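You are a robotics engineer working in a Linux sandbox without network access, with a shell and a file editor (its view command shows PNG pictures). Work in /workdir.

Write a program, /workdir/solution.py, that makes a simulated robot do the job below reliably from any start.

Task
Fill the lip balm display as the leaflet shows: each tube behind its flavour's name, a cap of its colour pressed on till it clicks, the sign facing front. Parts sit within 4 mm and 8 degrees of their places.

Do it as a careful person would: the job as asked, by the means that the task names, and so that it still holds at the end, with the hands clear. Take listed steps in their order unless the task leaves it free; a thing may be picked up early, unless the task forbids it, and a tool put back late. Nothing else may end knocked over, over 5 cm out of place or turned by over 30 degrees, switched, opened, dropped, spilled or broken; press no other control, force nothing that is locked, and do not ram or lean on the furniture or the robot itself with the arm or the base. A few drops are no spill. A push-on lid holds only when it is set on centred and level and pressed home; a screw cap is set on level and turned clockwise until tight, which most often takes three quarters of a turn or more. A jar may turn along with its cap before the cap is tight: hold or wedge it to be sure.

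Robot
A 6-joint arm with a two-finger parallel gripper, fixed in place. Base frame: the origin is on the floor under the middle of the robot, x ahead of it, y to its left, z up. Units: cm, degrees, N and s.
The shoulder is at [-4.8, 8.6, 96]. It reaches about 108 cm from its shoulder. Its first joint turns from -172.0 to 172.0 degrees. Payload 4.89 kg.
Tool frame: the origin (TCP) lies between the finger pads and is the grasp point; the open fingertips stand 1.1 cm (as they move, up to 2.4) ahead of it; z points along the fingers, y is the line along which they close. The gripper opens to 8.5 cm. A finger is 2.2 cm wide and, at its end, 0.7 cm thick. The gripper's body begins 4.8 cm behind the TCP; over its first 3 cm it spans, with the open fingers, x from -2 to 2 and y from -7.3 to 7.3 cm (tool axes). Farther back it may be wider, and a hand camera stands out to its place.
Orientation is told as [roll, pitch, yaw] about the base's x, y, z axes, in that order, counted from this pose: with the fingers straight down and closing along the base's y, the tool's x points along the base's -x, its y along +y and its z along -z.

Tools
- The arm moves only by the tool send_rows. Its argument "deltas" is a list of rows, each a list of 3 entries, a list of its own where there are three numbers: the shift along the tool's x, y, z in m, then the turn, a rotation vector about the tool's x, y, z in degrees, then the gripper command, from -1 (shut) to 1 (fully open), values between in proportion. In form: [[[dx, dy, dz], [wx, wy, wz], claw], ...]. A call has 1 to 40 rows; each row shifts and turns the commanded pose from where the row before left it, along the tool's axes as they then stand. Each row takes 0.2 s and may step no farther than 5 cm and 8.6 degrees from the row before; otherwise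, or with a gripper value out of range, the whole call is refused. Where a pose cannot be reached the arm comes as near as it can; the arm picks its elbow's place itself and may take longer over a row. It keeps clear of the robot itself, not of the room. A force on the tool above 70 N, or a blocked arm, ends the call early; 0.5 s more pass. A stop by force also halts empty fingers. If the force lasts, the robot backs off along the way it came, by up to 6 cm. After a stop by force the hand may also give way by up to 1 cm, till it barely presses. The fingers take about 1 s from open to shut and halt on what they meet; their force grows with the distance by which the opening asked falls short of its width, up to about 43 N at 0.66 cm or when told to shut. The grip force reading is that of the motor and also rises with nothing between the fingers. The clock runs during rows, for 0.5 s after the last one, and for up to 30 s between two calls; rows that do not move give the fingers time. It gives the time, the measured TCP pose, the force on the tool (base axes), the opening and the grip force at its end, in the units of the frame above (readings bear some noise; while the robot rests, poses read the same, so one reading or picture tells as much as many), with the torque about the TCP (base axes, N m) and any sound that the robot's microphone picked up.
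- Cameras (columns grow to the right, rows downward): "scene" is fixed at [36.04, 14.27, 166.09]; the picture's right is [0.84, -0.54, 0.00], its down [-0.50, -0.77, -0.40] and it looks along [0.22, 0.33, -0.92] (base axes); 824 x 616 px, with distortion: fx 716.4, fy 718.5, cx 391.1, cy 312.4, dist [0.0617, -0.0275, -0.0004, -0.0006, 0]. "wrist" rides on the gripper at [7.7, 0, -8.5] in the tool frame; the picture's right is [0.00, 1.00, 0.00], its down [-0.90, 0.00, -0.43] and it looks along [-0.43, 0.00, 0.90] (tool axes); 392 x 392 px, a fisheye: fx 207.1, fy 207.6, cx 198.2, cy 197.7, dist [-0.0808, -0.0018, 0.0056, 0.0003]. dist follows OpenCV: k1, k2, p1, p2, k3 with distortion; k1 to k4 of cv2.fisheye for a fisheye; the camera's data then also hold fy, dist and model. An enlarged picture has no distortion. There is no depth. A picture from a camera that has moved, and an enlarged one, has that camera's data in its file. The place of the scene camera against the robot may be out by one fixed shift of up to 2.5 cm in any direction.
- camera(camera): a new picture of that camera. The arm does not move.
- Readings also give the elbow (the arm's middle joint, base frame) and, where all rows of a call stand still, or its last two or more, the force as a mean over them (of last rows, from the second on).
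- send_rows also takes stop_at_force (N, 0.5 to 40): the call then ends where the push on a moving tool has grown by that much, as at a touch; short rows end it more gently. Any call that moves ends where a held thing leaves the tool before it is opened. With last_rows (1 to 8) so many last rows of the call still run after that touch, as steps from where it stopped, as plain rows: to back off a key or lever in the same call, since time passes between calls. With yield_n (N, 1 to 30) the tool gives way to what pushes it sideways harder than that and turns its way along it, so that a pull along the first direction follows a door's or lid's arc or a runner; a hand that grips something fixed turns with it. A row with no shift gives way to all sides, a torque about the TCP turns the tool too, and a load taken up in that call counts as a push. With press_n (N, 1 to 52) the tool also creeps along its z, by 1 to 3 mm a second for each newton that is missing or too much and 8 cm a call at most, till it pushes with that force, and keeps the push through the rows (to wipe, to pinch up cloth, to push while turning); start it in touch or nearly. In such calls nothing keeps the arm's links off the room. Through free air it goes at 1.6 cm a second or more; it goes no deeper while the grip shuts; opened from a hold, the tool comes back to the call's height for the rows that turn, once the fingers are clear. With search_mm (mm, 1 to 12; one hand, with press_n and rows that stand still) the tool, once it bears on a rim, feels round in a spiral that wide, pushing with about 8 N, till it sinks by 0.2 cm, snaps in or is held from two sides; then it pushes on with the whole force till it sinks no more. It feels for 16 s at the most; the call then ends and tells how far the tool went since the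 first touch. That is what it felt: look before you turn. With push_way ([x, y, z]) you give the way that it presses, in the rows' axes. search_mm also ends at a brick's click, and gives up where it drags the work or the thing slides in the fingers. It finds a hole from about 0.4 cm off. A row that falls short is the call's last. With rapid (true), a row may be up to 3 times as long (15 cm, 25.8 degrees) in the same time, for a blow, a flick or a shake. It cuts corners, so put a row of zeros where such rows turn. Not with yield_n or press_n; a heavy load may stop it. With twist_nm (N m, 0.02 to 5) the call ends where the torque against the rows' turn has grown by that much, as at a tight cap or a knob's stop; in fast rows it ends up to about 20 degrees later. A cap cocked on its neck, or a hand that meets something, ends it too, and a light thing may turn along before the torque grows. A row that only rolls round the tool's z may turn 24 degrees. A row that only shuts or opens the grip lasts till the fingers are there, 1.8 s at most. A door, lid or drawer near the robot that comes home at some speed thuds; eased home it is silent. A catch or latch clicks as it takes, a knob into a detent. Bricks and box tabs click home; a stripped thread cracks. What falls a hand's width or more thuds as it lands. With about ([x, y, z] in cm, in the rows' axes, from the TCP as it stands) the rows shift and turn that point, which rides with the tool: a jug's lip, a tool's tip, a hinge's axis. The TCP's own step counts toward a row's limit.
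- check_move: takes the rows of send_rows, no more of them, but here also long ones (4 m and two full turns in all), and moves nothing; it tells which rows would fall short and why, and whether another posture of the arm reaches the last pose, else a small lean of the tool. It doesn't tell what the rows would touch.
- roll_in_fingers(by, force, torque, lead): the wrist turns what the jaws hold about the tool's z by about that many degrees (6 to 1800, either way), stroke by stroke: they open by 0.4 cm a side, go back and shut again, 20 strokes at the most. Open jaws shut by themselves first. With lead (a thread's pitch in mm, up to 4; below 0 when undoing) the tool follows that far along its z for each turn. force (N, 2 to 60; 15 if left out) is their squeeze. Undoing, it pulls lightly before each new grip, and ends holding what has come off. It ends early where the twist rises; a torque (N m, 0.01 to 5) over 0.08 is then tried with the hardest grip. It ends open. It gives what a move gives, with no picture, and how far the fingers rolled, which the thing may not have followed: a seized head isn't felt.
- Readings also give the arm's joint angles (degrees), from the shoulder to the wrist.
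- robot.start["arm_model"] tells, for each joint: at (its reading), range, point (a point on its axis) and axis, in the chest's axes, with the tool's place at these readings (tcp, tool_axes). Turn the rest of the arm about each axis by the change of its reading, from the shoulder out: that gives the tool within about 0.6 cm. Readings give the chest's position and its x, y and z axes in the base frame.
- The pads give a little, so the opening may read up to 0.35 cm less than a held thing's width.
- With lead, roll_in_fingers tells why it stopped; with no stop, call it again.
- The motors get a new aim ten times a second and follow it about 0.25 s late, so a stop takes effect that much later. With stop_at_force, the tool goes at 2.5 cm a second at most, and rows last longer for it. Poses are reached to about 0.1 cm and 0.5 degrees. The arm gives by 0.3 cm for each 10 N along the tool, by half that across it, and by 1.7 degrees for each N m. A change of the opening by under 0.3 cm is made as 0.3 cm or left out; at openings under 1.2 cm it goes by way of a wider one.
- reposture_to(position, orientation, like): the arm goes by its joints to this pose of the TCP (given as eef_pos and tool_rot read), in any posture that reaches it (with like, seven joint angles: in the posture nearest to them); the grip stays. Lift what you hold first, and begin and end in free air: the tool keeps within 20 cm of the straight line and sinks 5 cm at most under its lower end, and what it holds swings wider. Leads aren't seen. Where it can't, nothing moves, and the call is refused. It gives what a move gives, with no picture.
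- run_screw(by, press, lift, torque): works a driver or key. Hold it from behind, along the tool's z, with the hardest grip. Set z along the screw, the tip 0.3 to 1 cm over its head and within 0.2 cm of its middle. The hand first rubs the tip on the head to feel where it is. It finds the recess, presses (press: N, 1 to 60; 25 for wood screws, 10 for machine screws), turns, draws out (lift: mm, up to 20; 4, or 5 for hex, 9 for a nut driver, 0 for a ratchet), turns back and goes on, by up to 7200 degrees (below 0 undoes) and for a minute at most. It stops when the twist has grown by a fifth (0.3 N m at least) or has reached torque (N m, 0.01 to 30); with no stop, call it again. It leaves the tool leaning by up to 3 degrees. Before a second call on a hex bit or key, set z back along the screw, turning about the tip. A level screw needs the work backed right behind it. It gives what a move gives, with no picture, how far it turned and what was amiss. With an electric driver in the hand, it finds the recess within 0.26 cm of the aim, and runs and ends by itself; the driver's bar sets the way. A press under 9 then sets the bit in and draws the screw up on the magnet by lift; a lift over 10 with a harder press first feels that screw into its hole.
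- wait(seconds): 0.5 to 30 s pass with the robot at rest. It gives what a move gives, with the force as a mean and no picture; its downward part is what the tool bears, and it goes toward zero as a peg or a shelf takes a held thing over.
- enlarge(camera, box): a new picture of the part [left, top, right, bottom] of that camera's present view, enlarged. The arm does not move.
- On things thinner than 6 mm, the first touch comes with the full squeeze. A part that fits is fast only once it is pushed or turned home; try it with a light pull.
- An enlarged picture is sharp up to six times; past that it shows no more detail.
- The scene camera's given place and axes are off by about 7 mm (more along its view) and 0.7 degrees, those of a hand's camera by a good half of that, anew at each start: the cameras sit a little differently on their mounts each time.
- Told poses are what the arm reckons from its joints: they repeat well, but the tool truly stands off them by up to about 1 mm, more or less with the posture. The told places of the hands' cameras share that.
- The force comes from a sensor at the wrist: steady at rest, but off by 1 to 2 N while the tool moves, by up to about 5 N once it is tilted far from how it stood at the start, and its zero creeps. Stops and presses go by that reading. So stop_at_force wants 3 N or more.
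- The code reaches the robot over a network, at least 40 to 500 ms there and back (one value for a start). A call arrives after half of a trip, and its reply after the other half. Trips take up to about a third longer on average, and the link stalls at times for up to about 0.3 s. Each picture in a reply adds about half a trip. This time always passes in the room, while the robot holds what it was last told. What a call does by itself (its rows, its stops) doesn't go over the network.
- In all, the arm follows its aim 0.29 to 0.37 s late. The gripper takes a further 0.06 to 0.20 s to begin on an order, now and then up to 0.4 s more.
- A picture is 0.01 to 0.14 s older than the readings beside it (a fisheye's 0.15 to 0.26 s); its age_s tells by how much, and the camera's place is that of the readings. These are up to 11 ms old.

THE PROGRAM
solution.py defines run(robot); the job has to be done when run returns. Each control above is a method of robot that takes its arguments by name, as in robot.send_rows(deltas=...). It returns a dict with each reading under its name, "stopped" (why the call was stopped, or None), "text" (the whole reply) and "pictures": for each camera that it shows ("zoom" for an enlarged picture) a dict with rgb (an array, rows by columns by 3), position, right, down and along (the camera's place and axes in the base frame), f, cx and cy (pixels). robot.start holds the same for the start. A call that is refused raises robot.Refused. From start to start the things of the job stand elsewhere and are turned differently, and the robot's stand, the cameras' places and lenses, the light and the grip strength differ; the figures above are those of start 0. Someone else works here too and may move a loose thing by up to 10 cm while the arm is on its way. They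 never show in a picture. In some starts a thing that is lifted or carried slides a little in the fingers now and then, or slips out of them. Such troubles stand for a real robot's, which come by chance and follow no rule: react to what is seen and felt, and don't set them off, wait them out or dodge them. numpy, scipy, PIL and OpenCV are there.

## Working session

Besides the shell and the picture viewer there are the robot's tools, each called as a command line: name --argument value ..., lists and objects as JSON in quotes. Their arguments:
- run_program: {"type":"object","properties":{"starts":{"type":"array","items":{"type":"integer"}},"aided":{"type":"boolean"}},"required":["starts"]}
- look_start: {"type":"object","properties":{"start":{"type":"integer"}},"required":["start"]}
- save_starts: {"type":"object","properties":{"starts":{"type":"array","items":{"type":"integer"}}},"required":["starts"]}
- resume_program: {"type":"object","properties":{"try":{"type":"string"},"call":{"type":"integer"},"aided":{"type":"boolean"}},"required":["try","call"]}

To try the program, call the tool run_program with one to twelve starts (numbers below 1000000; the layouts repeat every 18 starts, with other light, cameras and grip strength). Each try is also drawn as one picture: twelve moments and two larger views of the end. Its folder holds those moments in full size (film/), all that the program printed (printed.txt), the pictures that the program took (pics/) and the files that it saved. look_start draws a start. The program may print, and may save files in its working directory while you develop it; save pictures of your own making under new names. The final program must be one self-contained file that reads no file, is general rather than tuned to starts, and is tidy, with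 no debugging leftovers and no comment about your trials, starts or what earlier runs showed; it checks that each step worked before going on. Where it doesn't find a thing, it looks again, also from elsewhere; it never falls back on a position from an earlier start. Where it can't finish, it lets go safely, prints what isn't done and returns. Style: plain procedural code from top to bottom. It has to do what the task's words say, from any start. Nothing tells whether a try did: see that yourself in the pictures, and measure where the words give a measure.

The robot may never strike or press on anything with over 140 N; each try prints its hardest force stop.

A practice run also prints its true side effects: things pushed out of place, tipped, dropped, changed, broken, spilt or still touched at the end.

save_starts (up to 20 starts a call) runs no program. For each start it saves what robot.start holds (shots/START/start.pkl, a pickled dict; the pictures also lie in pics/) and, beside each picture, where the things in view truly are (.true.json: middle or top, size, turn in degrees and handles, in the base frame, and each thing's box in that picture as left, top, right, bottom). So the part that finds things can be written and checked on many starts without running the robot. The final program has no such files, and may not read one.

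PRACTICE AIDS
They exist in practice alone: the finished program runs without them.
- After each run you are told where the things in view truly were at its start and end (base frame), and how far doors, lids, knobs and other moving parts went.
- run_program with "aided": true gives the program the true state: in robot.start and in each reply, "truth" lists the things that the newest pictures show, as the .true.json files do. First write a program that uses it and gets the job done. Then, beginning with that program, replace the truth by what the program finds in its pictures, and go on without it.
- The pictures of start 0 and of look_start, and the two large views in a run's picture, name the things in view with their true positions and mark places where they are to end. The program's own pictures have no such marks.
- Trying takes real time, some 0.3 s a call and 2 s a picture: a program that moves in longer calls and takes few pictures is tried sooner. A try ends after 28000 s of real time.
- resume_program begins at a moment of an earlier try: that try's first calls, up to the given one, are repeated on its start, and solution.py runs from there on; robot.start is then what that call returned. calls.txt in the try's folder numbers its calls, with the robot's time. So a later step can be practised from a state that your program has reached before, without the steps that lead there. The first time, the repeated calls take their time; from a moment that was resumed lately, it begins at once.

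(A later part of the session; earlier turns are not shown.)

```bash
cd /workdir; ls; cat build.sh; wc -l src/*; cat src/a_head.py src/b_motion.py
```

```text
build.sh
core.py
pics
runs
shots
solution.py
src
start0
tmp
#!/bin/bash
cd /workdir
cat src/a_head.py src/b_motion.py src/c_vision.py src/d_shapes.py src/e_find.py src/f_job.py | cat -s | python3 -c "
import sys,re
s=sys.stdin.read()
s=re.sub(r'\n+(?=(def |# -----))', '\n\n\n', s)
s=re.sub(r'(# -----[^\n]*\n(?:#[^\n]*\n)*)\n+', r'\1\n', s)
s=re.sub(r'(\n    [^\n]*)\n\n(?=[A-Z#])', lambda m: m.group(1)+('\n\n\n' if m.group(1).startswith('\n    return') else '\n\n'), s)
sys.stdout.write(s.rstrip()+'\n')" > core.py
cp core.py solution.py
[ "$1" != final ] && cat src/z_debug.py >> solution.py
python3 -c "import solution"
   27 src/a_head.py
  175 src/b_motion.py
  226 src/c_vision.py
   52 src/collect0.py
   34 src/d_shapes.py
   86 src/e_find.py
  385 src/f_job.py
   58 src/z_debug.py
 1043 total
"""Fill the lip balm display: the sign first, then row by row the tubes and their caps.

Lengths are in cm and angles in degrees. A pose is a pair (place, axes) in the base frame.
"""
import itertools
from types import SimpleNamespace

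import cv2
import numpy as np
from scipy import ndimage
from scipy.spatial.transform import Rotation

# The arm and the hand.
SHOULDER = np.array([6.0, 0.0, 0.0])    # from the chest
SIDE_STEP, WRIST_LINK, HAND_LINK = 13.4, 10.0, 24.2
STRETCH = 80.8                          # the most that is asked from shoulder to wrist
ROLL = 165.0                            # the most that is asked of the last joint
FULL_OPEN = 8.5
FINGERTIP = 2.35                        # ahead of the TCP
LENS = np.array([7.7, 0.0, -8.5])       # the wrist camera in the tool frame
PRE_OPEN = 2.8                          # the opening that goes round a part
TALLEST = 15.3                          # what is carried stays this high above the table
DOWN = np.diag([-1.0, 1.0, -1.0])
UP = np.array([0.0, 0.0, 1.0])

S = SimpleNamespace()                   # what is known of the robot and the room


# ---------------------------------------------------------------- geometry

def spin(vector):
    """The rotation matrix for a rotation vector."""
    return Rotation.from_rotvec(vector, degrees=True).as_matrix()


def spin_of(axes):
    """The rotation vector of a rotation matrix."""
    return Rotation.from_matrix(axes).as_rotvec(degrees=True)


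def unit(vector):
    return vector / np.linalg.norm(vector, axis=-1, keepdims=True)


def wrap(angle):
    return (angle + 180.0) % 360.0 - 180.0


def bearing(vector):
    return np.degrees(np.arctan2(vector[1], vector[0]))


def level(angle):
    """The level unit vector of a bearing."""
    return spin(angle * UP)[:, 0]


def at_height(place, height):
    return np.array([place[0], place[1], height])


def world(pose, points):
    return pose[0] + np.asarray(points, float) @ pose[1].T


def local(pose, points):
    return (points - pose[0]) @ pose[1]


def attitude(heading, tilt=0.0):
    """Tool axes: the camera looks along the heading, and the fingers lean that way by tilt."""
    return spin(heading * UP) @ spin([0, -tilt, 0]) @ DOWN


# ---------------------------------------------------------------- the arm

def posture(place, axes):
    """The arm's stretch, its first joint and its last joint for a pose of the tool."""
    wrist = place - HAND_LINK * axes[:, 2] - S.shoulder
    first = bearing(wrist) - np.degrees(np.arcsin(min(1.0, SIDE_STEP / np.hypot(*wrist[:2]))))
    side = level(first + 90)
    link = unit(np.cross(axes[:, 2], side))
    last = bearing(-link @ axes * [1, -1, 1])
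    return np.linalg.norm(wrist - WRIST_LINK * link - SIDE_STEP * side), first, last


def outward(place):
    """The bearing of the arm when the tool stands upright at a place."""
    return posture(place, DOWN)[1]


def within_reach(place, axes):
    """The axes, leaned outward as far as it takes to reach the place."""
    for _ in range(120):
        stretch, first, _ = posture(place, axes)
        if stretch <= STRETCH:
            break
        axes = spin(0.5 * level(first - 90)) @ axes
    return axes


def tool():
    """The measured pose of the tool."""
    turn = Rotation.from_euler("xyz", S.reading["tool_rot"], degrees=True).as_matrix()
    return np.array(S.reading["eef_pos"], float), turn @ DOWN


def send(poses, **guard):
    """Steps the tool through the poses. Returns why it was stopped, or None."""
    claw = float(np.clip(2 * S.opening / FULL_OPEN - 1, -1, 1))
    for first in range(0, len(poses), 40):
        rows = []
        for pose in poses[first:first + 40]:
            rows.append([(local(S.aim, pose[0]) / 100).tolist(),
                         spin_of(S.aim[1].T @ pose[1]).tolist(), claw])
            S.aim = pose
        S.reading = S.robot.send_rows(deltas=rows, **guard)
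        S.heard += str(S.reading.get("heard", ""))
        place, axes = tool()
        astray = (np.linalg.norm(place - S.aim[0]) > 0.3
                  or np.linalg.norm(spin_of(axes.T @ S.aim[1])) > 1.2)
        if S.reading["stopped"] or (astray and not guard):
            S.aim = place, axes
        if S.reading["stopped"]:
            return S.reading["stopped"]
    return None


def split(place, axes):
    """A pose as seven numbers that can be blended: place, heading and lean."""
    lean = np.cross(-UP, axes[:, 2])
    lean = lean * np.degrees(np.arccos(np.clip(-axes[2, 2], -1, 1))) / max(np.linalg.norm(lean), 1e-9)
    middle = outward(place)
    heading = middle + wrap(bearing(-(spin(-lean) @ axes)[:, 0]) - middle)
    return np.r_[place, heading, lean]


def path(place, axes, step):
    """Poses along the straight line to a pose, each within reach and one row from the last."""
    begin, end = split(*S.aim), split(place, axes)
    count = int(max(np.linalg.norm(end[:3] - begin[:3]) / step, np.linalg.norm(end[3:] - begin[3:]) / 8)) + 1
    for _ in range(8):
        poses = [S.aim]
        for q in np.linspace(begin, end, count + 1)[1:]:
            poses.append((q[:3], within_reach(q[:3], spin(q[4:]) @ attitude(q[3]))))
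        if max(np.linalg.norm(spin_of(a[1].T @ b[1])) for a, b in zip(poses, poses[1:])) < 8.4:
            break
        count += count // 3 + 1
    return poses[1:]


def move(place, axes=None, step=4.0, **guard):
    """Goes straight to a pose and comes to rest. Returns why it was stopped, or None."""
    poses = path(np.asarray(place, float), S.aim[1] if axes is None else axes, step)
    return send(poses + poses[-1:] * (0 if guard else 2), **guard)


def grip(opening):
    """Sets the fingers and returns the opening that they reach."""
    S.opening = opening
    send([S.aim] * 4)
    return S.reading["opening"]


def go(place, axes=None):
    """A move through free air."""
    stopped = move(place, axes)
    if stopped:
        raise RuntimeError(stopped)


def rise():
    """Straight up, until the fingers and what they hold are above everything on the table."""
    safe = S.table + TALLEST + (FINGERTIP if S.held is None else max(FINGERTIP, S.held[0][2]))
    if S.aim[0][2] < safe - 0.2:
        go(at_height(S.aim[0], safe))
    return safe


def travel(place, axes):
    """Up and across, to a pose or to the safe height above it."""
    go(at_height(place, max(rise(), place[2])), axes)


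def settle(place, axes):
    """Takes a pose exactly. Tiny steps aren't followed, so each correction swings out first."""
    for _ in range(5):
        stopped = send(path(place + 0.35, spin([0.9, 0.9, 0.9]) @ axes, 4.0) + [(place, axes)] * 3)
        if stopped:
            raise RuntimeError(stopped)
        S.aim = tool()
        if np.linalg.norm(S.aim[0] - place) < 0.035 and np.linalg.norm(spin_of(S.aim[1].T @ axes)) < 0.18:
            break


def sink(depth, force, step=0.1):
    """Straight down until the push has grown by force. Returns whether it has."""
    stopped = move(S.aim[0] - depth * UP, step=step, stop_at_force=force)
    if stopped and "force" not in stopped:
        raise RuntimeError(stopped)
    return bool(stopped)
```

```bash
cd /workdir; cat src/c_vision.py src/d_shapes.py
```

```text
# ---------------------------------------------------------------- pictures

def view_of(picture):
    """A picture with its camera, the hand's pose and the picture's gradients."""
    left, _, right = np.linalg.svd(np.array([picture["right"], picture["down"], picture["along"]]).T)
    rgb = cv2.GaussianBlur(picture["rgb"].astype(np.float32), (0, 0), 0.8)
    slope = [cv2.Sobel(rgb, -1, 1, 0) / 8, cv2.Sobel(rgb, -1, 0, 1) / 8]
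    grain = np.median(np.linalg.norm(np.dstack(slope), axis=2))
    faint = 1.5 * grain + 0.012 * cv2.blur(rgb.mean(2), (7, 7))
    return SimpleNamespace(
        rgb=rgb, slope=[s / np.maximum(faint, 0.1)[..., None] for s in slope], raw=slope,
        told=(np.array(picture["position"], float), left @ right),
        focal=np.array([picture["f"], picture.get("fy", picture["f"])]),
        centre=np.array([picture["cx"], picture["cy"]]),
        bend=picture["dist"] if picture.get("model") == "fisheye" else None,
        hand=tool(), opening=S.reading["opening"])


def camera(view):
    """The pose of a view's camera, corrected for how it sits on its mount."""
    return world(view.told, S.mount[:3]), view.told[1] @ spin(S.mount[3:])


def pixels(view, rays):
    """Where rays, given in the camera's axes, fall in the picture."""
    if view.bend is None:
        return rays[..., :2] / np.maximum(rays[..., 2:], 1e-3) * view.focal + view.centre
    off = np.hypot(rays[..., :1], rays[..., 1:2]) + 1e-9
    angle = np.arctan2(off, rays[..., 2:])
    bent = angle * np.polyval([*view.bend[::-1], 1.0], angle * angle)
    return rays[..., :2] * (bent / off) * view.focal + view.centre


def project(view, points):
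    return pixels(view, local(camera(view), points))


def sample(image, spots):
    """The image's values at pixel places, zero outside it."""
    flat = spots.reshape(-1, spots.shape[-2], 2).astype(np.float32)
    values = cv2.remap(image, flat, None, cv2.INTER_LINEAR)
    return values.reshape(spots.shape[:-1] + image.shape[2:])


def look(middle=None, radius=None):
    """A wrist picture: the whole view, or enlarged on a ball."""
    if middle is None:
        return view_of(S.robot.camera(camera="wrist")["pictures"]["wrist"])
    ray = local(S.lens, local(tool(), middle))
    size = S.fisheye.rgb.shape[0]
    half = np.clip(S.fisheye.focal[0] * radius / np.linalg.norm(ray), size / 12, size / 3)
    spot = np.clip(pixels(S.fisheye, ray), half, size - half)
    reply = S.robot.enlarge(camera="wrist", box=np.r_[spot - half, spot + half].tolist())
    return view_of(reply["pictures"]["zoom"])


def in_sight(view, points):
    """Which points lie in the picture, and not behind the fingers."""
    spots = project(view, points)
    inside = np.all((spots > 3) & (spots < np.array(view.rgb.shape[1::-1]) - 4), axis=-1)
    eye, ends = local(view.hand, camera(view)[0]), local(view.hand, points)
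    share = (eye[0] - 1.1) / np.maximum(eye[0] - ends[..., :1], 1e-3)
    _, side, ahead = np.moveaxis(eye + share * (ends - eye), -1, 0)
    aside = np.abs(side) - view.opening / 2
    back = FINGERTIP + 0.1 - ahead
    covered = (back > 0) & (share[..., 0] < 1) & (aside > -0.1 - 0.3 * np.maximum(back - 4, 0)) & (aside < 0.9 + 0.7 * back)
    return inside & ~covered


# ---------------------------------------------------------------- shapes
# A shape is a table of edge points: place, direction, the normals of the two faces
# that meet there, and whether the edge shows only as an outline of a smooth side.

def line(begin, end, face, other, smooth=0, gap=0.5):
    count = max(3, int(np.linalg.norm(np.subtract(end, begin)) / gap))
    places = np.linspace(begin, end, 2 * count + 1)[1::2]
    rest = np.r_[unit(np.subtract(end, begin, dtype=float)), face, other, smooth]
    return np.c_[places, np.tile(rest, (count, 1))]


def ring(radius, height, face=0, count=36):
    """A circle on a round side. With face 1 or -1 it also bounds a top or a bottom."""
    out = np.array([level(a) for a in np.arange(count) * 360 / count])
    end = np.tile(face * UP, (count, 1))
    return np.c_[radius * out + height * UP, np.cross(UP, out), out, end, np.zeros(count)]


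def barrel(radius, low, high):
    return np.vstack([line(radius * level(a) + low * UP, radius * level(a) + high * UP,
                           level(a - 3), level(a + 3), 1, 0.2) for a in range(0, 360, 6)])


def plate(width, near, far, height, gap=0.5):
    """The four edges of a level rectangle."""
    x = width / 2
    corners = [(-x, near, height), (x, near, height), (x, far, height), (-x, far, height)]
    return np.vstack([line(corners[k - 1], corners[k], UP, level(90 * k + 180), 0, gap) for k in range(4)])


def shifted(shape, place):
    return shape + np.r_[place, np.zeros(10)]


def edges(view, shape, pose):
    """The shape's edge points that can be seen at a pose, with their directions."""
    toward = unit(local(pose, camera(view)[0]) - shape[:, :3])
    first, second = (toward * shape[:, 6:9]).sum(1), (toward * shape[:, 9:12]).sum(1)
    shown = np.where(shape[:, 12] > 0, first * second < 0, np.maximum(first, second) > 0.1)
    shown &= in_sight(view, world(pose, shape[:, :3]))
    return shape[shown, :3], shape[shown, 3:6]


def normals(view, points, directions):
    """The edge points' pixel places and the edges' normals there."""
    spots = project(view, points)
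    run = project(view, points + 0.01 * directions) - spots
    return spots, unit(run[..., ::-1] * [-1, 1] + 1e-12)


def nudged(pose, step, pivot):
    """A pose moved along and about its own axes."""
    axes = pose[1] @ spin(step[3:6])
    return world(pose, pivot + step[:3]) - axes @ pivot, axes


def edge_field(across, down):
    """The doubled angle of a colour gradient as a vector, of length 1 on a clear edge."""
    xx, yy, xy = (across * across).sum(2), (down * down).sum(2), (across * down).sum(2)
    return np.dstack([xx - yy, 2 * xy]) / (xx + yy + 4)[..., None]


def search(view, shape, pose, span):
    """The pose within span (three shifts, three turns) whose edges suit the picture best."""
    points, directions = edges(view, shape, pose)
    if len(points) < 12:
        return pose, 0.0
    keep = np.random.default_rng(0).permutation(len(points))[:140]
    points, directions = points[keep], directions[keep]
    pivot = points.mean(0)
    lever = np.radians([np.linalg.norm(np.cross(points - pivot, axis), axis=1).mean() for axis in np.eye(3)])
    scale = np.r_[1, 1, 1, lever]
    pixel = np.linalg.norm(world(pose, pivot) - camera(view)[0]) / view.focal[0]
    field = edge_field(*view.slope)
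    room = np.array(span, float) * scale
    while True:
        cell = pixel
        while np.prod(2 * np.ceil(room / cell) + 1) > 25000:
            cell *= 1.1
        steps = [np.linspace(-r, r, 2 * int(np.ceil(r / cell)) + 1) / s for r, s in zip(room, scale)]
        shifts = np.array(list(itertools.product(*steps[:3])))
        soft = cv2.GaussianBlur(field, (0, 0), 0.45 * cell / pixel)
        best = -1.0, pose
        for turn in itertools.product(*steps[3:]):
            turned = nudged(pose, np.r_[0, 0, 0, turn], pivot)
            places = world(turned, points)
            x, y = normals(view, places, directions @ turned[1].T)[1].T
            found = sample(soft, project(view, places + (shifts @ pose[1].T)[:, None]))
            scores = (found[..., 0] @ (x * x - y * y) + found[..., 1] @ (2 * x * y)) / len(points)
            if scores.max() > best[0]:
                best = scores.max(), (turned[0] + pose[1] @ shifts[scores.argmax()], turned[1])
        score, pose = best
        if cell == pixel:
            return pose, score
        room = np.minimum(room, 1.5 * cell)


def match(view, shape, pose, reach):
    """For each edge point, the picture's edge within reach pixels of it."""
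    points, directions = edges(view, shape, pose)
    if len(points) == 0:
        return points, points[:, :2], points[:, :2]
    spots, normal = normals(view, world(pose, points), directions @ pose[1].T)
    offsets = np.arange(-reach - 1, reach + 1.1, 0.5)
    probes = spots[:, None] + normal[:, None] * offsets[:, None]
    steep, clear = (np.linalg.norm(sum(sample(s, probes) * normal[:, None, k:k + 1] for k, s in enumerate(pair)), axis=2)
                    for pair in (view.raw, view.slope))
    before, middle, after = steep[:, :-4], steep[:, 2:-2], steep[:, 4:]
    peaks = (middle >= steep[:, 1:-3]) & (middle >= steep[:, 3:-1]) & (clear[:, 2:-2] > 1)
    worth = peaks * np.sqrt(middle) / (1 + (offsets[2:-2] / reach) ** 2)
    at = np.arange(len(points)), worth.argmax(1)
    between = (after - before)[at] / np.maximum(2 * (2 * middle - before - after)[at], 1e-6)
    offset = offsets[2:-2][at[1]] + np.clip(between, -0.5, 0.5)
    good = worth[at] > 0
    return points[good], (spots + normal * offset[:, None])[good], normal[good]


def refine(views, shape, pose, span, mount=(0,) * 6, starts=None):
    """Fits the pose, and the camera's mount if that has a span too, to the pictures' edges.

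    With starts, the first pairing of edges is made from each picture's own pose.
    """
    spread, base, pivot = np.r_[span, mount].astype(float), S.mount, shape[:, :3].mean(0)

    def trial(q):
        S.mount = base + q[6:] * spread[6:]
        return nudged(pose, q * spread, pivot)

    def misses(q):
        tried = trial(q)
        return np.concatenate([((project(view, world(tried, points)) - spots) * normal).sum(1)
                               for view, (points, spots, normal) in zip(views, matches)])

    q = np.zeros(12)
    for reach in (3.0, 2.0, 1.5, 1.5):
        matches = [match(view, shape, start, reach) for view, start in zip(views, starts or [trial(q)] * len(views))]
        for _ in range(10 if starts else 3):
            miss = misses(q)
            slopes = np.array([(misses(q + 1e-4 * e) - miss) / 1e-4 if s else 0 * miss
                               for e, s in zip(np.eye(12), spread)])
            weighted = slopes / (1 + (3 * miss / reach) ** 2)
            q = q - np.linalg.solve(weighted @ slopes.T + 4 * np.eye(12), weighted @ miss + 4 * q)
        starts = None
    return trial(q)


def likeness(view, shape, pose):
    """How well the shape's edges at a pose run along the picture's: 1 at best, 0 by chance."""
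    return search(view, shape, pose, np.zeros(6))[1]


def locate(view, shape, pose, span):
    """Finds a shape near a guess. Returns its pose and its likeness."""
    pose = refine([view], shape, search(view, shape, pose, span)[0], span)
    return pose, likeness(view, shape, pose)


def board(length, thickness, low, high):
    """The top and the upright edges of a standing board."""
    corners = [(x * length / 2, y * thickness / 2, x, y) for x in (-1, 1) for y in (-1, 1)]
    return np.vstack([plate(length, -thickness / 2, thickness / 2, high, 0.25)]
                     + [line((x, y, low), (x, y, high), (a, 0, 0), (0, b, 0), 0, 0.4) for x, y, a, b in corners])


# The display stands on its origin, with x to the right and y to the back as a customer sees it.
ROWS = [(2.9, 5.8), (-1.5, 4.6), (-5.9, 3.4)]       # y and height, in the order of the leaflet
COLUMNS = [-5.0, 0.0, 5.0]
SLOT = np.array([0.0, 6.6, 8.5])
STEPS = np.vstack([plate(16.0, y - 2.2, y + 2.2, z, 1.0) for y, z in ROWS]
                  + [plate(16.0, 5.1, 8.1, 8.5, 1.0), shifted(plate(13.2, -0.35, 0.35, 0.0, 0.3), SLOT)])
DISPLAY = np.vstack([STEPS] + [shifted(ring(0.82, -0.07, 1, 20), [x, y, z]) for y, z in ROWS for x in COLUMNS])
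HOLE = np.vstack([ring(0.82, -0.1, 1, 60), ring(0.925, 0.0, 1, 60)])

# Each part stands on its origin. The sign faces its own -y.
TUBE_HEAD = np.vstack([ring(0.582, 6.2, 1), ring(0.658, 6.138), barrel(0.658, 5.0, 6.0), barrel(0.79, 2.2, 4.7)]
                      + [ring(0.79, z) for z in (4.885, 4.662, 4.527, 4.393)])
TUBE = np.vstack([TUBE_HEAD, ring(0.77, 0.0, -1)] + [ring(0.79, z) for z in (1.2, 1.335, 1.47)])
CAP = np.vstack([ring(0.731, 1.8, 1, 48), ring(0.791, 1.69, 0, 48), ring(0.79, -0.03, -1, 48), barrel(0.79, 0.1, 1.6)])
SIGN = board(13.0, 0.57, 1.7, 7.0)
SIGN_IN_REST = np.vstack([SIGN, plate(15.0, -2.25, 2.25, 1.3)])

HUES = {"mint": 148, "rose": 338, "honey": 44}      # left to right in the leaflet
WOOD = 31

# tips: how high above its foot the fingertips hold a part. depth: how far it goes in or on.
TUBES = SimpleNamespace(name="tube", shape=TUBE, standing=TUBE_HEAD, height=6.2, tips=3.2, aside=0.0, width=1.55, depth=2.0,
                        disc=0.58, strength={"mint": 0.22, "rose": 0.23, "honey": 0.37})
CAPS = SimpleNamespace(name="cap", shape=CAP, standing=CAP, height=1.8, tips=0.45, aside=0.0, width=1.55, depth=1.3,
                       disc=0.79, strength={"mint": 0.48, "rose": 0.47, "honey": 0.75})
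SIGNS = SimpleNamespace(name="sign", shape=SIGN, standing=SIGN, height=7.0, tips=4.0, aside=2.0, width=0.6, depth=1.6)
```

```bash
cd /workdir; cat src/e_find.py src/f_job.py
```

```text
# ---------------------------------------------------------------- finding things

def tint(rgb):
    """Hue, saturation and brightness, with the light's colour taken out."""
    hsv = cv2.cvtColor((rgb / S.white).astype(np.float32).reshape(1, -1, 3), cv2.COLOR_RGB2HSV)
    return np.moveaxis(hsv.reshape(np.shape(rgb)), -1, 0)


def coloured(rgb, hue, tolerance, least, most=1.0):
    hues, strength, light = tint(rgb)
    return (np.abs(wrap(hues - hue)) < tolerance) & (strength > least) & (strength <= most) & (light > 8)


def flavoured(rgb, kind, flavour):
    strength = kind.strength[flavour]
    return coloured(rgb, HUES[flavour], 18, 0.55 * strength, 1.4 * strength)


def white_of(view):
    """The light's colour: that of the brightest surfaces which do not burn out."""
    rgb = view.rgb[view.rgb.max(2) < 250]
    white = np.median(rgb[rgb.min(1) > np.percentile(rgb.min(1), 85)], axis=0)
    return white / white.mean()


def from_above(view, middle, radius, cell):
    """The picture laid out on the level plane through middle: the places and their colours."""
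    ticks = np.arange(-radius, radius, cell)
    places = middle + np.dstack([*np.meshgrid(ticks, ticks), np.zeros((len(ticks),) * 2)])
    return places, sample(view.rgb, project(view, places))


def peaks(places, response, window, least):
    """The places of the response's local maxima, the strongest first."""
    found = (response == ndimage.maximum_filter(response, window)) & (response > least)
    kept = []
    for place in places[found][np.argsort(-response[found])]:
        if all(np.linalg.norm(place - other) > 1.0 for other in kept):
            kept.append(place)
    return kept


def spot_display(view, tables):
    """Likely poses of the display in a wide picture, over the given heights of the table."""
    eye = camera(view)[0]
    places, rgb = from_above(view, at_height(eye, np.mean(tables) + 5), 60, 0.5)
    wood = ndimage.uniform_filter(coloured(rgb, WOOD, 12, 0.25).astype(float), 28)
    for place in peaks(places, wood, 31, 0.45)[:3]:
        middles = [eye + (place - eye) * (table + 5 - eye[2]) / (place[2] - eye[2]) - 5 * UP for table in tables]
        guesses = [search(view, DISPLAY, (middle, spin(yaw * UP)), [3, 3, 0, 0, 0, 45])
                   for middle in middles for yaw in (0, 90, 180, 270)]
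        yield search(view, DISPLAY, max(guesses, key=lambda guess: guess[1])[0], [1.5, 1.5, 2, 0, 0, 3])[0]


def spot_sign(view):
    """Likely poses of the sign in its rest in a wide picture, the best first."""
    places, rgb = from_above(view, at_height(camera(view)[0], S.table + 2.5), 55, 0.5)
    wood = coloured(rgb, WOOD, 12, 0.25) & (np.abs(local(S.display, places)[..., :2]).max(2) > 9.5)
    guesses = [search(view, SIGN_IN_REST, (at_height(place, S.table + 0.5), np.eye(3)), [4, 4, 0, 0, 0, 90])
               for place in peaks(places, ndimage.gaussian_filter(wood.astype(float), 5), 21, 0.12)[:10]]
    return [pose for pose, _ in sorted(guesses, key=lambda guess: -guess[1])[:4]]


def before_display(view, place):
    """Whether what shows at a place in a picture is the display or something on it."""
    eye = camera(view)[0]
    x, y, z = local(S.display, eye + np.linspace(0.6, 1.0, 30)[:, None] * (place - eye)).T
    return np.any((np.abs(x) < 8.0) & (np.abs(y) < 8.1) & (z < 9.6 + y / 3))


def spot_parts(view, kind, middle, radius):
    """The upright tubes or caps round a place, by the coloured disc on top: (flavour, foot)."""
    places, rgb = from_above(view, at_height(middle, S.table + 0.45 + kind.height), radius, 0.08)
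    x, y = np.meshgrid(*[np.arange(-13, 14) * 0.08] * 2)
    apart = np.hypot(x, y) - kind.disc
    rim, disc = np.exp(-(apart / 0.06) ** 2), (apart < -0.17) * 1.0
    rim, disc, twice = rim / rim.sum(), disc / disc.sum(), 2 * np.arctan2(y, x)
    light = np.log(rgb + 8)
    field = edge_field(cv2.Sobel(light, -1, 1, 0) * 10, cv2.Sobel(light, -1, 0, 1) * 10)
    roundness = cv2.filter2D(field[..., 0], -1, rim * np.cos(twice)) + cv2.filter2D(field[..., 1], -1, rim * np.sin(twice))
    inside = cv2.filter2D(rgb, -1, disc)
    return [(flavour, top - kind.height * UP) for flavour in HUES
            for top in peaks(places, roundness * flavoured(inside, kind, flavour), 25, 0.6)
            if not before_display(view, top)]


# ---------------------------------------------------------------- getting to know the table

def overlook(middle, aside=0.0):
    """Takes the camera high above a place."""
    heading = outward(middle)
    away = at_height(middle + aside * level(heading + 90) - S.shoulder, 0)
    place = S.shoulder + unit(away) * np.clip(np.linalg.norm(away), 40, 76)
    travel(at_height(place, S.table + 36), attitude(outward(place)))


def on_display(x, y, z):
    return world(S.display, [x, y, z])


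def find_display(near, tables):
    """Searches for the display from above a place, and from either side of that."""
    for aside in (0, 18, -18, 40, -40):
        overlook(near, aside)
        view = look()
        if S.white is None:
            S.white = white_of(view)
        for guess in spot_display(view, tables):
            pose, like = locate(look(world(guess, 5 * UP), 13), DISPLAY, guess, [1, 1, 1.5, 0, 0, 3])
            if like > 0.45:
                S.display, S.table = pose, pose[0][2]
                return
    raise LookupError("the display was not found")


def follow_display():
    """Measures the display anew. Returns False if it had been moved."""
    before = S.display
    pose, like = locate(look(on_display(0, 0, 5), 11), DISPLAY, S.display, [0.6, 0.6, 0.3, 0, 0, 2])
    if like > 0.4:
        S.display = pose
        return True
    find_display(before[0], [S.table])
    return False


def viewpoints():
    """Poses round the display that differ in heading, lean and distance; the last sees its front."""
    middle = on_display(0, 0, 4.5)
    heading = outward(middle)
    for turn, sideways, forward, distance in ((0, 0, 8, 36), (75, 25, 10, 27), (-75, -25, 10, 27), (0, 0, 35, 25)):
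        axes = spin(sideways * level(heading) + forward * level(heading - 90)) @ attitude(heading + turn)
        for _ in range(3):
            place = middle - axes @ (LENS + distance * unit(np.array([-0.15, 0, 1])))
            axes = within_reach(place, axes)
        yield at_height(place, max(place[2], S.table + 18)), axes
    place = on_display(0, -8, 18)
    yield place, attitude(outward(place) + np.clip(wrap(bearing(S.display[1][:, 1]) - outward(place)), -160, 160))


def calibrate():
    """Works out how the wrist camera sits on its mount, from the display seen from all round."""
    for _ in range(4):
        views, starts = [], []
        for place, axes in viewpoints():
            travel(place, axes)
            views.append(look(on_display(0, 0, 5), 12))
            starts.append(locate(views[-1], DISPLAY, S.display, [1.8, 1.8, 1.5, 0, 0, 2.5])[0])
        pose = refine(views, DISPLAY, S.display, [2, 2, 2, 0, 0, 3], [0.7] * 6, starts)
        if min(likeness(view, DISPLAY, pose) for view in views) > 0.45:
            S.display, S.table = pose, pose[0][2]
            return views[-1]
        S.mount = np.zeros(6)
        find_display(S.display[0], [S.table])
    raise LookupError("the pictures of the display do not agree")


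def read_labels(view):
    """The columns' flavours, by the colours of the name labels or else as the leaflet has them."""
    patch = np.array(list(itertools.product(np.linspace(-1.8, 1.8, 13), [-8.1], np.linspace(1.1, 2.3, 5))))
    flavours = []
    for x in COLUMNS:
        rgb = sample(view.rgb, project(view, world(S.display, patch + [x, 0, 0])))
        flavours.append(max(HUES, key=lambda flavour: coloured(rgb, HUES[flavour], 16, 0.22).mean()))
    return flavours if len(set(flavours)) == 3 else list(HUES)


def find_sign():
    """Searches for the sign round the display."""
    for aside in (0, -18, 18, -35, 35):
        overlook(S.display[0], aside)
        for guess in spot_sign(look()):
            view = look(world(guess, 3.5 * UP), 10)
            pose, like = locate(view, SIGN_IN_REST, guess, [1, 1, 0.4, 0, 0, 4])
            if like > 0.5 and likeness(view, SIGN, pose) > 0.5:
                return pose
    raise LookupError("the sign was not found")


def facing(view, pose):
    """The sign's pose with its printed side toward its -y, by the side that the camera sees."""
    side = np.sign(local(pose, camera(view)[0])[1])
    face = np.array(list(itertools.product(np.linspace(-6, 6, 25), [0.3 * side], np.linspace(2.2, 6.6, 9))))
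    printed = coloured(sample(view.rgb, project(view, world(pose, face))), WOOD, 15, 0.25).mean() < 0.4
    return pose if printed == (side < 0) else (pose[0], pose[1] @ spin(180 * UP))


def survey(kind, attempt):
    """The upright parts of a kind round the display that show at the same place from two sides."""
    heading = outward(S.display[0]) + 30 * attempt
    middles = [on_display(0, 0, 4) + (22 + 8 * attempt) * level(heading + turn) for turn in range(0, 360, 60)]
    overlook(S.display[0] - 12 * level(outward(S.display[0])), (0, 14, -14)[attempt])
    seen, wide = [], look()
    for middle in middles:
        if in_sight(wide, middle[None])[0]:
            seen += [part for part in spot_parts(look(middle, 17), kind, middle, 20)
                     if all(np.linalg.norm(part[1] - other[1]) > 1.5 for other in seen)]
    return seen


# ---------------------------------------------------------------- planning a grasp

def grasp(kind, foot, heading, tilt):
    """The pose of the tool that holds a part standing upright on foot."""
    lean, axes = np.sin(np.radians(tilt)), attitude(heading, tilt)
    tips = foot + (kind.tips + 1.1 * lean) * UP + (0.7 * lean - kind.aside) * level(heading)
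    return tips - FINGERTIP * axes[:, 2], axes


def hand_points():
    """Points on the outline of the fingers, the gripper's body and the camera, in the tool frame."""
    half = PRE_OPEN / 2
    profile = np.array([(1.1, half + 0.7, FINGERTIP), (1.1, half + 1.5, 1.1), (1.4, half + 1.6, -1.4),
                        (2.0, half + 3.4, -2.0), (2.0, 7.3, -4.8), (4.0, 7.3, -8.0)])
    sides = [np.c_[np.full(25, a * x), np.linspace(-y, y, 25), np.full(25, z)] for x, y, z in profile for a in (-1, 0, 1)]
    return np.vstack(sides + [LENS + list(itertools.product(np.arange(-2, 2.1, 0.5), (-1.5, 0, 1.5), [1.0]))])


def obstacles(feet=(), height=0.0):
    """What stands about, as blocks: (top middle, axes, half length, half width, rounding)."""
    blocks = [(on_display(0, y, z), S.display[1], 8.0, 2.2, 0.0) for y, z in ROWS]
    blocks.append((on_display(*SLOT), S.display[1], 8.0, 1.5, 0.0))
    blocks += [(on_display(*top), S.display[1], half, 0.0, radius) for top, half, radius in S.fitted]
    return blocks + [(foot + height * UP, np.eye(3), 0.0, 0.0, 0.8) for foot in feet]


def clearance(points, blocks):
    gaps = []
    for top, axes, length, width, rounding in blocks:
        x, y, z = local((top, axes), points).T
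        beside = np.hypot(np.maximum(np.abs(x) - length, 0), np.maximum(np.abs(y) - width, 0)) - rounding
        gaps.append(np.maximum(beside, z).min())
    return min(gaps)


def effort(kind, foot, heading, tilt, blocks):
    """What speaks against a grasp: reach, the last joint's range, tight room and a blocked view."""
    place, axes = grasp(kind, foot, heading, tilt)
    stretch, _, last = posture(place + (kind.depth + 3.5) * UP, axes)
    eye = world((place + (kind.depth + 3) * UP, axes), LENS)
    sight = np.linspace(eye, foot + (kind.depth + 0.3) * UP, 30)[:-5]
    return (abs(last) / 100 + tilt / 12 + max(0, stretch - 78) / 3 + 20 * max(0, stretch - STRETCH + 0.3)
            + 100 * (abs(last) > ROLL) + 10 * max(0, 0.8 - clearance(world((place, axes), HAND), blocks))
            + 4 * max(0, 0.5 - clearance(sight, blocks)))


def best_heading(kind, foot, tilt, blocks):
    """The least effort of holding a round part at a place with this tilt, and its heading."""
    headings = bearing(S.display[1][:, 0]) + np.arange(0, 360, 15)
    return min((effort(kind, foot, heading, tilt, blocks), heading) for heading in headings)


HAND = hand_points()
TILTS = (0, 5, 10, 15, 20, 25, 30)


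# ---------------------------------------------------------------- picking

def take(kind, foot, heading, tilt):
    """Closes the fingers on a standing part and lifts it."""
    place, axes = grasp(kind, foot, heading, tilt)
    settle(at_height(place, S.aim[0][2]), axes)
    if sink(S.aim[0][2] - place[2], 8, 0.4):
        raise RuntimeError(f"the fingers met something on the way to a {kind.name}")
    send([S.aim] * 2)
    hand = tool()
    if abs(grip(0.0) - kind.width) > 0.3:
        grip(PRE_OPEN)
        raise RuntimeError(f"the fingers missed a {kind.name}")
    S.held = local(hand, foot) * [1, 0, 1], hand[1].T @ spin(heading * UP)
    S.tilt, S.origin = tilt, (foot, heading)
    stopped = move(S.aim[0] + 2.5 * UP, step=0.8)
    if stopped:
        raise RuntimeError(stopped)


def pick_sign():
    """Takes the sign by its top edge. Returns its turn against the tool's heading."""
    pose = find_sign()
    side = np.sign(local(pose, S.shoulder)[1])
    place = world(pose, [0, 0, 20])
    travel(place, attitude(bearing(-side * pose[1][:, 1])))
    view = look(world(pose, 3.5 * UP), 10)
    pose, like = locate(view, SIGN, pose, [1, 1, 0.3, 0, 0, 4])
    if like < 0.45:
        raise RuntimeError("the sign is no longer where it was")
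    pose = facing(view, pose)
    yaw, blocks = bearing(pose[1][:, 0]), obstacles()
    _, flip, tilt = min((effort(SIGNS, pose[0], yaw + flip, tilt, blocks)
                         + effort(SIGNS, on_display(*SLOT) - SIGNS.depth * UP, bearing(S.display[1][:, 0]) + flip, tilt, blocks),
                         flip, tilt) for flip in (0, 180) for tilt in TILTS)
    place, axes = grasp(SIGNS, pose[0] + 5 * UP, yaw + flip, tilt)
    travel(place, axes)
    go(place, axes)
    last = look(world(pose, 5 * UP), 7.5)
    pose, like = locate(last, SIGN, pose, [0.5, 0.5, 0.2, 0, 0, 1.5])
    if like < 0.45:
        raise RuntimeError("the sign is no longer where it was")
    take(SIGNS, pose[0], bearing(pose[1][:, 0]) + flip, tilt)
    return flip


def parts_in_stock(kind, flavour):
    """Looks closely at where the parts of a kind stand, and searches the table if the flavour isn't there."""
    for attempt in range(4):
        if kind.name in S.stock:
            middle = S.stock[kind.name]
            travel(middle + 3 * level(outward(middle)) + (kind.height + 15) * UP, attitude(outward(middle)))
            parts = spot_parts(look(middle + kind.height * UP, 11), kind, middle, 13)
            if any(part[0] == flavour for part in parts):
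                return parts
        if attempt < 3:
            seen = survey(kind, attempt)
            groups = [[foot for _, foot in seen if np.linalg.norm(foot - place) < 9.5] for name, place in seen if name == flavour]
            if groups:
                S.stock[kind.name] = np.mean(max(groups, key=len), axis=0)
    raise LookupError(f"no {flavour} {kind.name} was found")


def pick_round(kind, flavour, seat):
    """Takes a tube or a cap of a flavour, in a grasp that also suits its seat."""
    parts, blocks = parts_in_stock(kind, flavour), obstacles()
    foot = min((place for name, place in parts if name == flavour), key=lambda place: np.linalg.norm(place - S.shoulder))
    around = obstacles([place for _, place in parts if place is not foot], kind.height)
    plans = []
    for tilt in TILTS:
        cost, heading = best_heading(kind, foot, tilt, around)
        plans.append((cost + best_heading(kind, seat, tilt, blocks)[0], heading, tilt))
    _, heading, tilt = min(plans)
    place, axes = grasp(kind, foot + (kind.height - kind.tips + 2.2) * UP, heading, tilt)
    travel(place, axes)
    go(place, axes)
    view = look(foot + (kind.height - 1) * UP, 2.6)
    (foot, _), like = locate(view, kind.standing, (foot, np.eye(3)), [0.7, 0.7, 0.7, 0, 0, 0])
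    top = sample(view.rgb, project(view, foot + ring(0.3, kind.height)[:, :3]))
    if like < 0.4 or flavoured(top, kind, flavour).mean() < 0.6:
        raise RuntimeError(f"the {flavour} {kind.name} is no longer where it was")
    take(kind, foot, heading, tilt)


# ---------------------------------------------------------------- placing

def holding(foot, heading):
    """The pose of the tool at which the held part stands upright on foot."""
    axes = spin(heading * UP) @ S.held[1].T
    return foot - axes @ S.held[0], axes


def held_foot():
    return world(tool(), S.held[0])


def measure_held(view, kind):
    """Measures how the part sits in the fingers, where it may have slid."""
    guess = world(view.hand, S.held[0]), view.hand[1] @ S.held[1]
    pose, like = locate(view, kind.shape, guess, [0.7, 0.1, 0.9, 0, 8, 0.5 * (kind is SIGNS)])
    if like > 0.3:
        S.held = local(view.hand, pose[0]), view.hand[1].T @ pose[1]


def measure_entry(kind, seat):
    """From above a seat, measures the held part and the mouth that it has to meet."""
    entry = on_display(*seat) + kind.depth * UP
    if kind is SIGNS:
        view = look(entry + 4 * UP, 8)
        pose, like = locate(view, DISPLAY, S.display, [0.3, 0.3, 0.1, 0, 0, 0.5])
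        if like > 0.35:
            S.display = pose
        entry = on_display(*seat) + kind.depth * UP
    elif kind is TUBES:
        view = look(entry + 3.8 * UP, 3.6)
        (entry, _), like = locate(view, HOLE, (entry, S.display[1]), [0.3, 0.3, 0.02, 0, 0, 0])
    else:
        view = look(entry + 1.3 * UP, 3.3)
        pose, like = locate(view, TUBE_HEAD, (entry - TUBES.height * UP, S.display[1]), [0.4, 0.4, 0.04, 1, 1, 0])
        entry = world(pose, TUBES.height * UP)
    measure_held(view, kind)
    return entry if like > 0.35 else None


def approach(kind, seat, flip):
    """Carries the part to above its seat, following the display. Returns the heading."""
    for _ in range(3):
        foot = on_display(*seat)
        turn = flip if kind is SIGNS else best_heading(kind, foot, S.tilt, obstacles())[1] - bearing(S.display[1][:, 0])
        travel(*holding(foot, bearing(S.display[1][:, 0]) + turn))
        if follow_display():
            return turn
    raise RuntimeError("the display does not stay in its place")


def insert(kind, seat, flip):
    """Sets the held part into or onto its seat, trying again where it lands on the rim."""
    turn = approach(kind, seat, flip)
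    for miss in [(0, 0)] * 2 + [(0.06, 0), (-0.06, 0), (0, 0.06), (0, -0.06), (0.12, 0), (-0.12, 0)]:
        go(*holding(on_display(*seat) + (kind.depth + 3) * UP, bearing(S.display[1][:, 0]) + turn))
        entry = measure_entry(kind, seat)
        if entry is None:
            turn = approach(kind, seat, flip)
            continue
        heading = bearing(S.display[1][:, 0]) + turn
        settle(*holding(entry + spin(heading * UP) @ [*miss, 0.35], heading))
        S.heard = ""
        sink(kind.depth + 0.7, 4)
        if entry[2] - held_foot()[2] > 0.45:
            if kind is CAPS and "snap" not in S.heard:
                sink(1.6, 26)
            elif entry[2] - held_foot()[2] < kind.depth - 0.25:
                sink(kind.depth, 9)
            return
        go(S.aim[0] + 1.0 * UP)
    raise RuntimeError(f"the {kind.name} would not go home")


def release():
    grip(PRE_OPEN)
    S.held = None


def seated(kind, seat):
    """Whether a part stands in its seat, seen from just above it."""
    foot = on_display(*seat)
    go(S.aim[0] + (kind.height - kind.tips + 2.2) * UP)
    view = look(foot + (kind.height - 1) * UP, 8 if kind is SIGNS else 2.6)
    pose, like = locate(view, kind.standing, (foot, S.display[1]), [0.5, 0.5, 0.7, 4, 4, 0])
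    return like > 0.4 and np.linalg.norm(world(pose, kind.height * UP) - foot - kind.height * UP) < 0.4


def fit(kind, flavour, seat):
    """Fetches one part and seats it. Returns whether it sits."""
    for _ in range(5):
        try:
            if S.held is None:
                grip(PRE_OPEN)
                flip = pick_sign() if kind is SIGNS else pick_round(kind, flavour, on_display(*seat))
            insert(kind, seat, flip)
            release()
            return seated(kind, seat)
        except RuntimeError as trouble:
            print(f"{flavour} {kind.name}: {trouble}")
            if S.held is not None and abs(S.reading["opening"] - kind.width) > 0.3:
                release()
    return False


def run(robot):
    start = robot.start
    S.robot, S.reading, S.heard, S.opening = robot, start, "", FULL_OPEN
    S.aim, S.held, S.white, S.mount, S.stock, S.fitted = tool(), None, None, np.zeros(6), {}, []
    S.shoulder = np.array(start["chest position"]) + SHOULDER
    S.fisheye = view_of(start["pictures"]["wrist"])
    S.lens = local(S.aim, S.fisheye.told[0]), S.aim[1].T @ S.fisheye.told[1]
    S.table = S.shoulder[2] - 21
    scene = start["pictures"]["scene"]
    middle = scene["position"] + scene["along"] * (S.table + 10 - scene["position"][2]) / scene["along"][2]
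    find_display(middle, S.table + np.array([-4, 0, 4]))
    flavours = read_labels(calibrate())
    print(flavours, S.mount)
    seat = SLOT - SIGNS.depth * UP
    print("sign", fit(SIGNS, "display", seat))
    S.fitted.append((seat + SIGNS.height * UP, 6.5, 0.3))
    for y, z in ROWS:
        for kind, height in ((TUBES, z - TUBES.depth), (CAPS, z - TUBES.depth + TUBES.height - CAPS.depth)):
            for x, flavour in zip(COLUMNS, flavours):
                seat = np.array([x, y, height])
                S.fitted = [block for block in S.fitted if np.any(block[0][:2] != seat[:2])]
                if not fit(kind, flavour, seat):
                    print("not seated", kind.name, seat)
                S.fitted.append((seat + kind.height * UP, 0.0, 0.8))
    overlook(S.display[0])
```

```bash
cd /workdir; cat src/z_debug.py; cat tmp/off.py tmp/sheet.py; ls runs/010_start25; wc runs/010_start25/log.txt
```

```text
# ======== development wrapper
import pickle, time, traceback, sys
DB = SimpleNamespace(shots=[], log=[], step='', fits=[], truth=None)
def LOG(*a):
    DB.log.append(f"{S.reading['time_s']:.0f} " + ' '.join(str(np.round(x, 2).tolist()) if isinstance(x, (np.ndarray, float, np.floating)) else str(x) for x in a))
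def _wrap(name, after):
    f = globals()[name]
    def w(*a, **k):
        r = f(*a, **k); after(r, *a, **k); return r
    globals()[name] = w
def _view(v, pic):
    v.n = len(DB.shots); v.pic = pic
    DB.shots.append(dict(tag=DB.step + ' ' + sys._getframe(3).f_code.co_name, pic=pic, r={k: x for k, x in S.reading.items() if k not in ('pictures', 'truth', 'text', 'arm_model')}, truth=DB.truth, mount=np.array(S.mount), fits=[], held=S.held, display=getattr(S, 'display', None), white=S.white))
_wrap('view_of', _view)
def _sname(shape): return next((n for n, x in globals().items() if x is shape and n.isupper()), '?')
def _loc(r, view, shape, pose, span):
    DB.shots[view.n]['fits'].append((_sname(shape), r[0], r[1], pose, span))
    LOG(f'  #{view.n}', sys._getframe(2).f_code.co_name, _sname(shape), 'like', float(r[1]), 'at', r[0][0], 'd', local(pose, r[0][0]), 'rot', np.round(spin_of(pose[1].T @ r[0][1]), 1))
_wrap('locate', _loc)
def _sink(r, depth, force, step=0.1):
    LOG('  sink', float(depth), force, r, 'z', S.reading['eef_pos'][2], 'foot', held_foot() if S.held else '', 'F', S.reading['contact_force'], 'open', S.reading['opening'], S.heard)
_wrap('sink', _sink)
_wrap('settle', lambda r, p, a: LOG('  settle', tool()[0] - p, spin_of(tool()[1] @ a.T), 'stretch', float(posture(p, a)[0])))
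_wrap('take', lambda r, kind, foot, h, t: LOG('  took', foot, 'head', float(h), 'tilt', t, 'open', S.reading['opening'], S.reading['gripper_force']))
_wrap('measure_held', lambda r, v, k: LOG('  held', S.held[0], np.round(spin_of(S.held[1] @ attitude(0, S.tilt)), 1)))
_wrap('measure_entry', lambda r, k, s: LOG('  entry', r if r is None else local(S.display, r) - s))
_wrap('spot_parts', lambda r, v, k, m, rad: LOG(f'  #{v.n} parts', ' '.join(f"{n[0]}({p[0]:.0f},{p[1]:.0f})" for n, p in r)))
def _send(r, poses, **g):
    if (r and 'as much as was asked' not in r) or S.reading.get('heard') not in (None, 'snap') and 'snap' not in str(S.reading.get('heard')): LOG('  !!send', r, S.reading.get('heard'), S.reading['eef_pos'], S.reading['opening'])
_wrap('send', _send)
_fit = fit
def fit(kind, flavour, seat):
    DB.step = f"{kind.name[0]}{flavour[0]}{seat[1]:.0f}"; LOG('==', DB.step)
    r = _fit(kind, flavour, seat); LOG('  ->', r); return r
_print = print
def print(*a):
    LOG('PRINT', *a); _print(*a)
class _Robot:
    def __init__(s, r): s.r = r; s.start = r.start; s.Refused = r.Refused
    def __getattr__(s, n):
        f = getattr(s.r, n)
        def w(**k):
            r = f(**k)
            if n in ('camera', 'enlarge'): DB.truth = r.get('truth')
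            return r
        return w
_run = run
def run(robot):
    t0 = time.time()
    try: _run(_Robot(robot))
    except Exception: _print(traceback.format_exc()[-700:])
    DB.step = 'end'
    try: look(on_display(0, 0, 7), 11)
    except Exception: pass
    _print('real', round(time.time() - t0), 'cpu', round(time.process_time()))
    open('log.txt', 'w').write('\n'.join(DB.log) + '\n'); pickle.dump(DB.shots, open('shots.pkl', 'wb'))
import pickle,sys,glob,os,time
import numpy as np,cv2
sys.path.insert(0,'/workdir/tmp')
from sheet import sheet
np.set_printoptions(suppress=True,linewidth=200,precision=3)
def load(parts):
    g={}
    for f in parts: exec(compile(open(f'/workdir/src/{f}.py').read(),f,'exec'),g)
    return g
def mkview(g,s):
    g['S'].reading=s['r']; v=g['view_of'](s['pic']); v.pic=s['pic']; return v
def draw(g,v,items,sc=2):
    im=cv2.resize(v.pic['rgb'],None,fx=sc,fy=sc,interpolation=cv2.INTER_CUBIC)
    for (shape,pose),col in zip(items,[(255,0,255),(0,255,255),(255,0,0)]*20):
        P,_=g['edges'](v,shape,pose)
        for u in g['project'](v,g['world'](pose,P)):
            cv2.circle(im,tuple(np.round(((u+.5)*sc-.5)*16).astype(int).tolist()),14,col,-1,cv2.LINE_AA,4)
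    return im
import sys,pickle,numpy as np
from PIL import Image,ImageDraw
def sheet(ims,out,cols=4,labels=None,sz=392):
    rows=(len(ims)+cols-1)//cols
    M=Image.new('RGB',(sz*cols,sz*rows))
    for i,a in enumerate(ims):
        im=Image.fromarray(np.ascontiguousarray(a)) if not isinstance(a,Image.Image) else a.copy()
        s=sz/max(im.size)
        if s!=1: im=im.resize((int(im.size[0]*s),int(im.size[1]*s)),Image.LANCZOS)
        ImageDraw.Draw(im).text((3,3),str(labels[i] if labels else i),fill=(255,255,0),font_size=14,stroke_width=1,stroke_fill=(0,0,0))
        M.paste(im,(sz*(i%cols),sz*(i//cols)))
    M.save(out,quality=92)
if __name__=='__main__':
    sh=pickle.load(open(sys.argv[1],'rb'))
    a,b=int(sys.argv[2]),int(sys.argv[3])
    sheet([s['pic']['rgb'] for s in sh[a:b]],'tmp/s.jpg',labels=[f"{i} {sh[i]['tag']} f{sh[i]['pic']['f']}" for i in range(a,min(b,len(sh)))])
calls.txt
film
film.png
log.txt
pics
printed.txt
shots.pkl
solution.py
  203  2582 15139 runs/010_start25/log.txt
```

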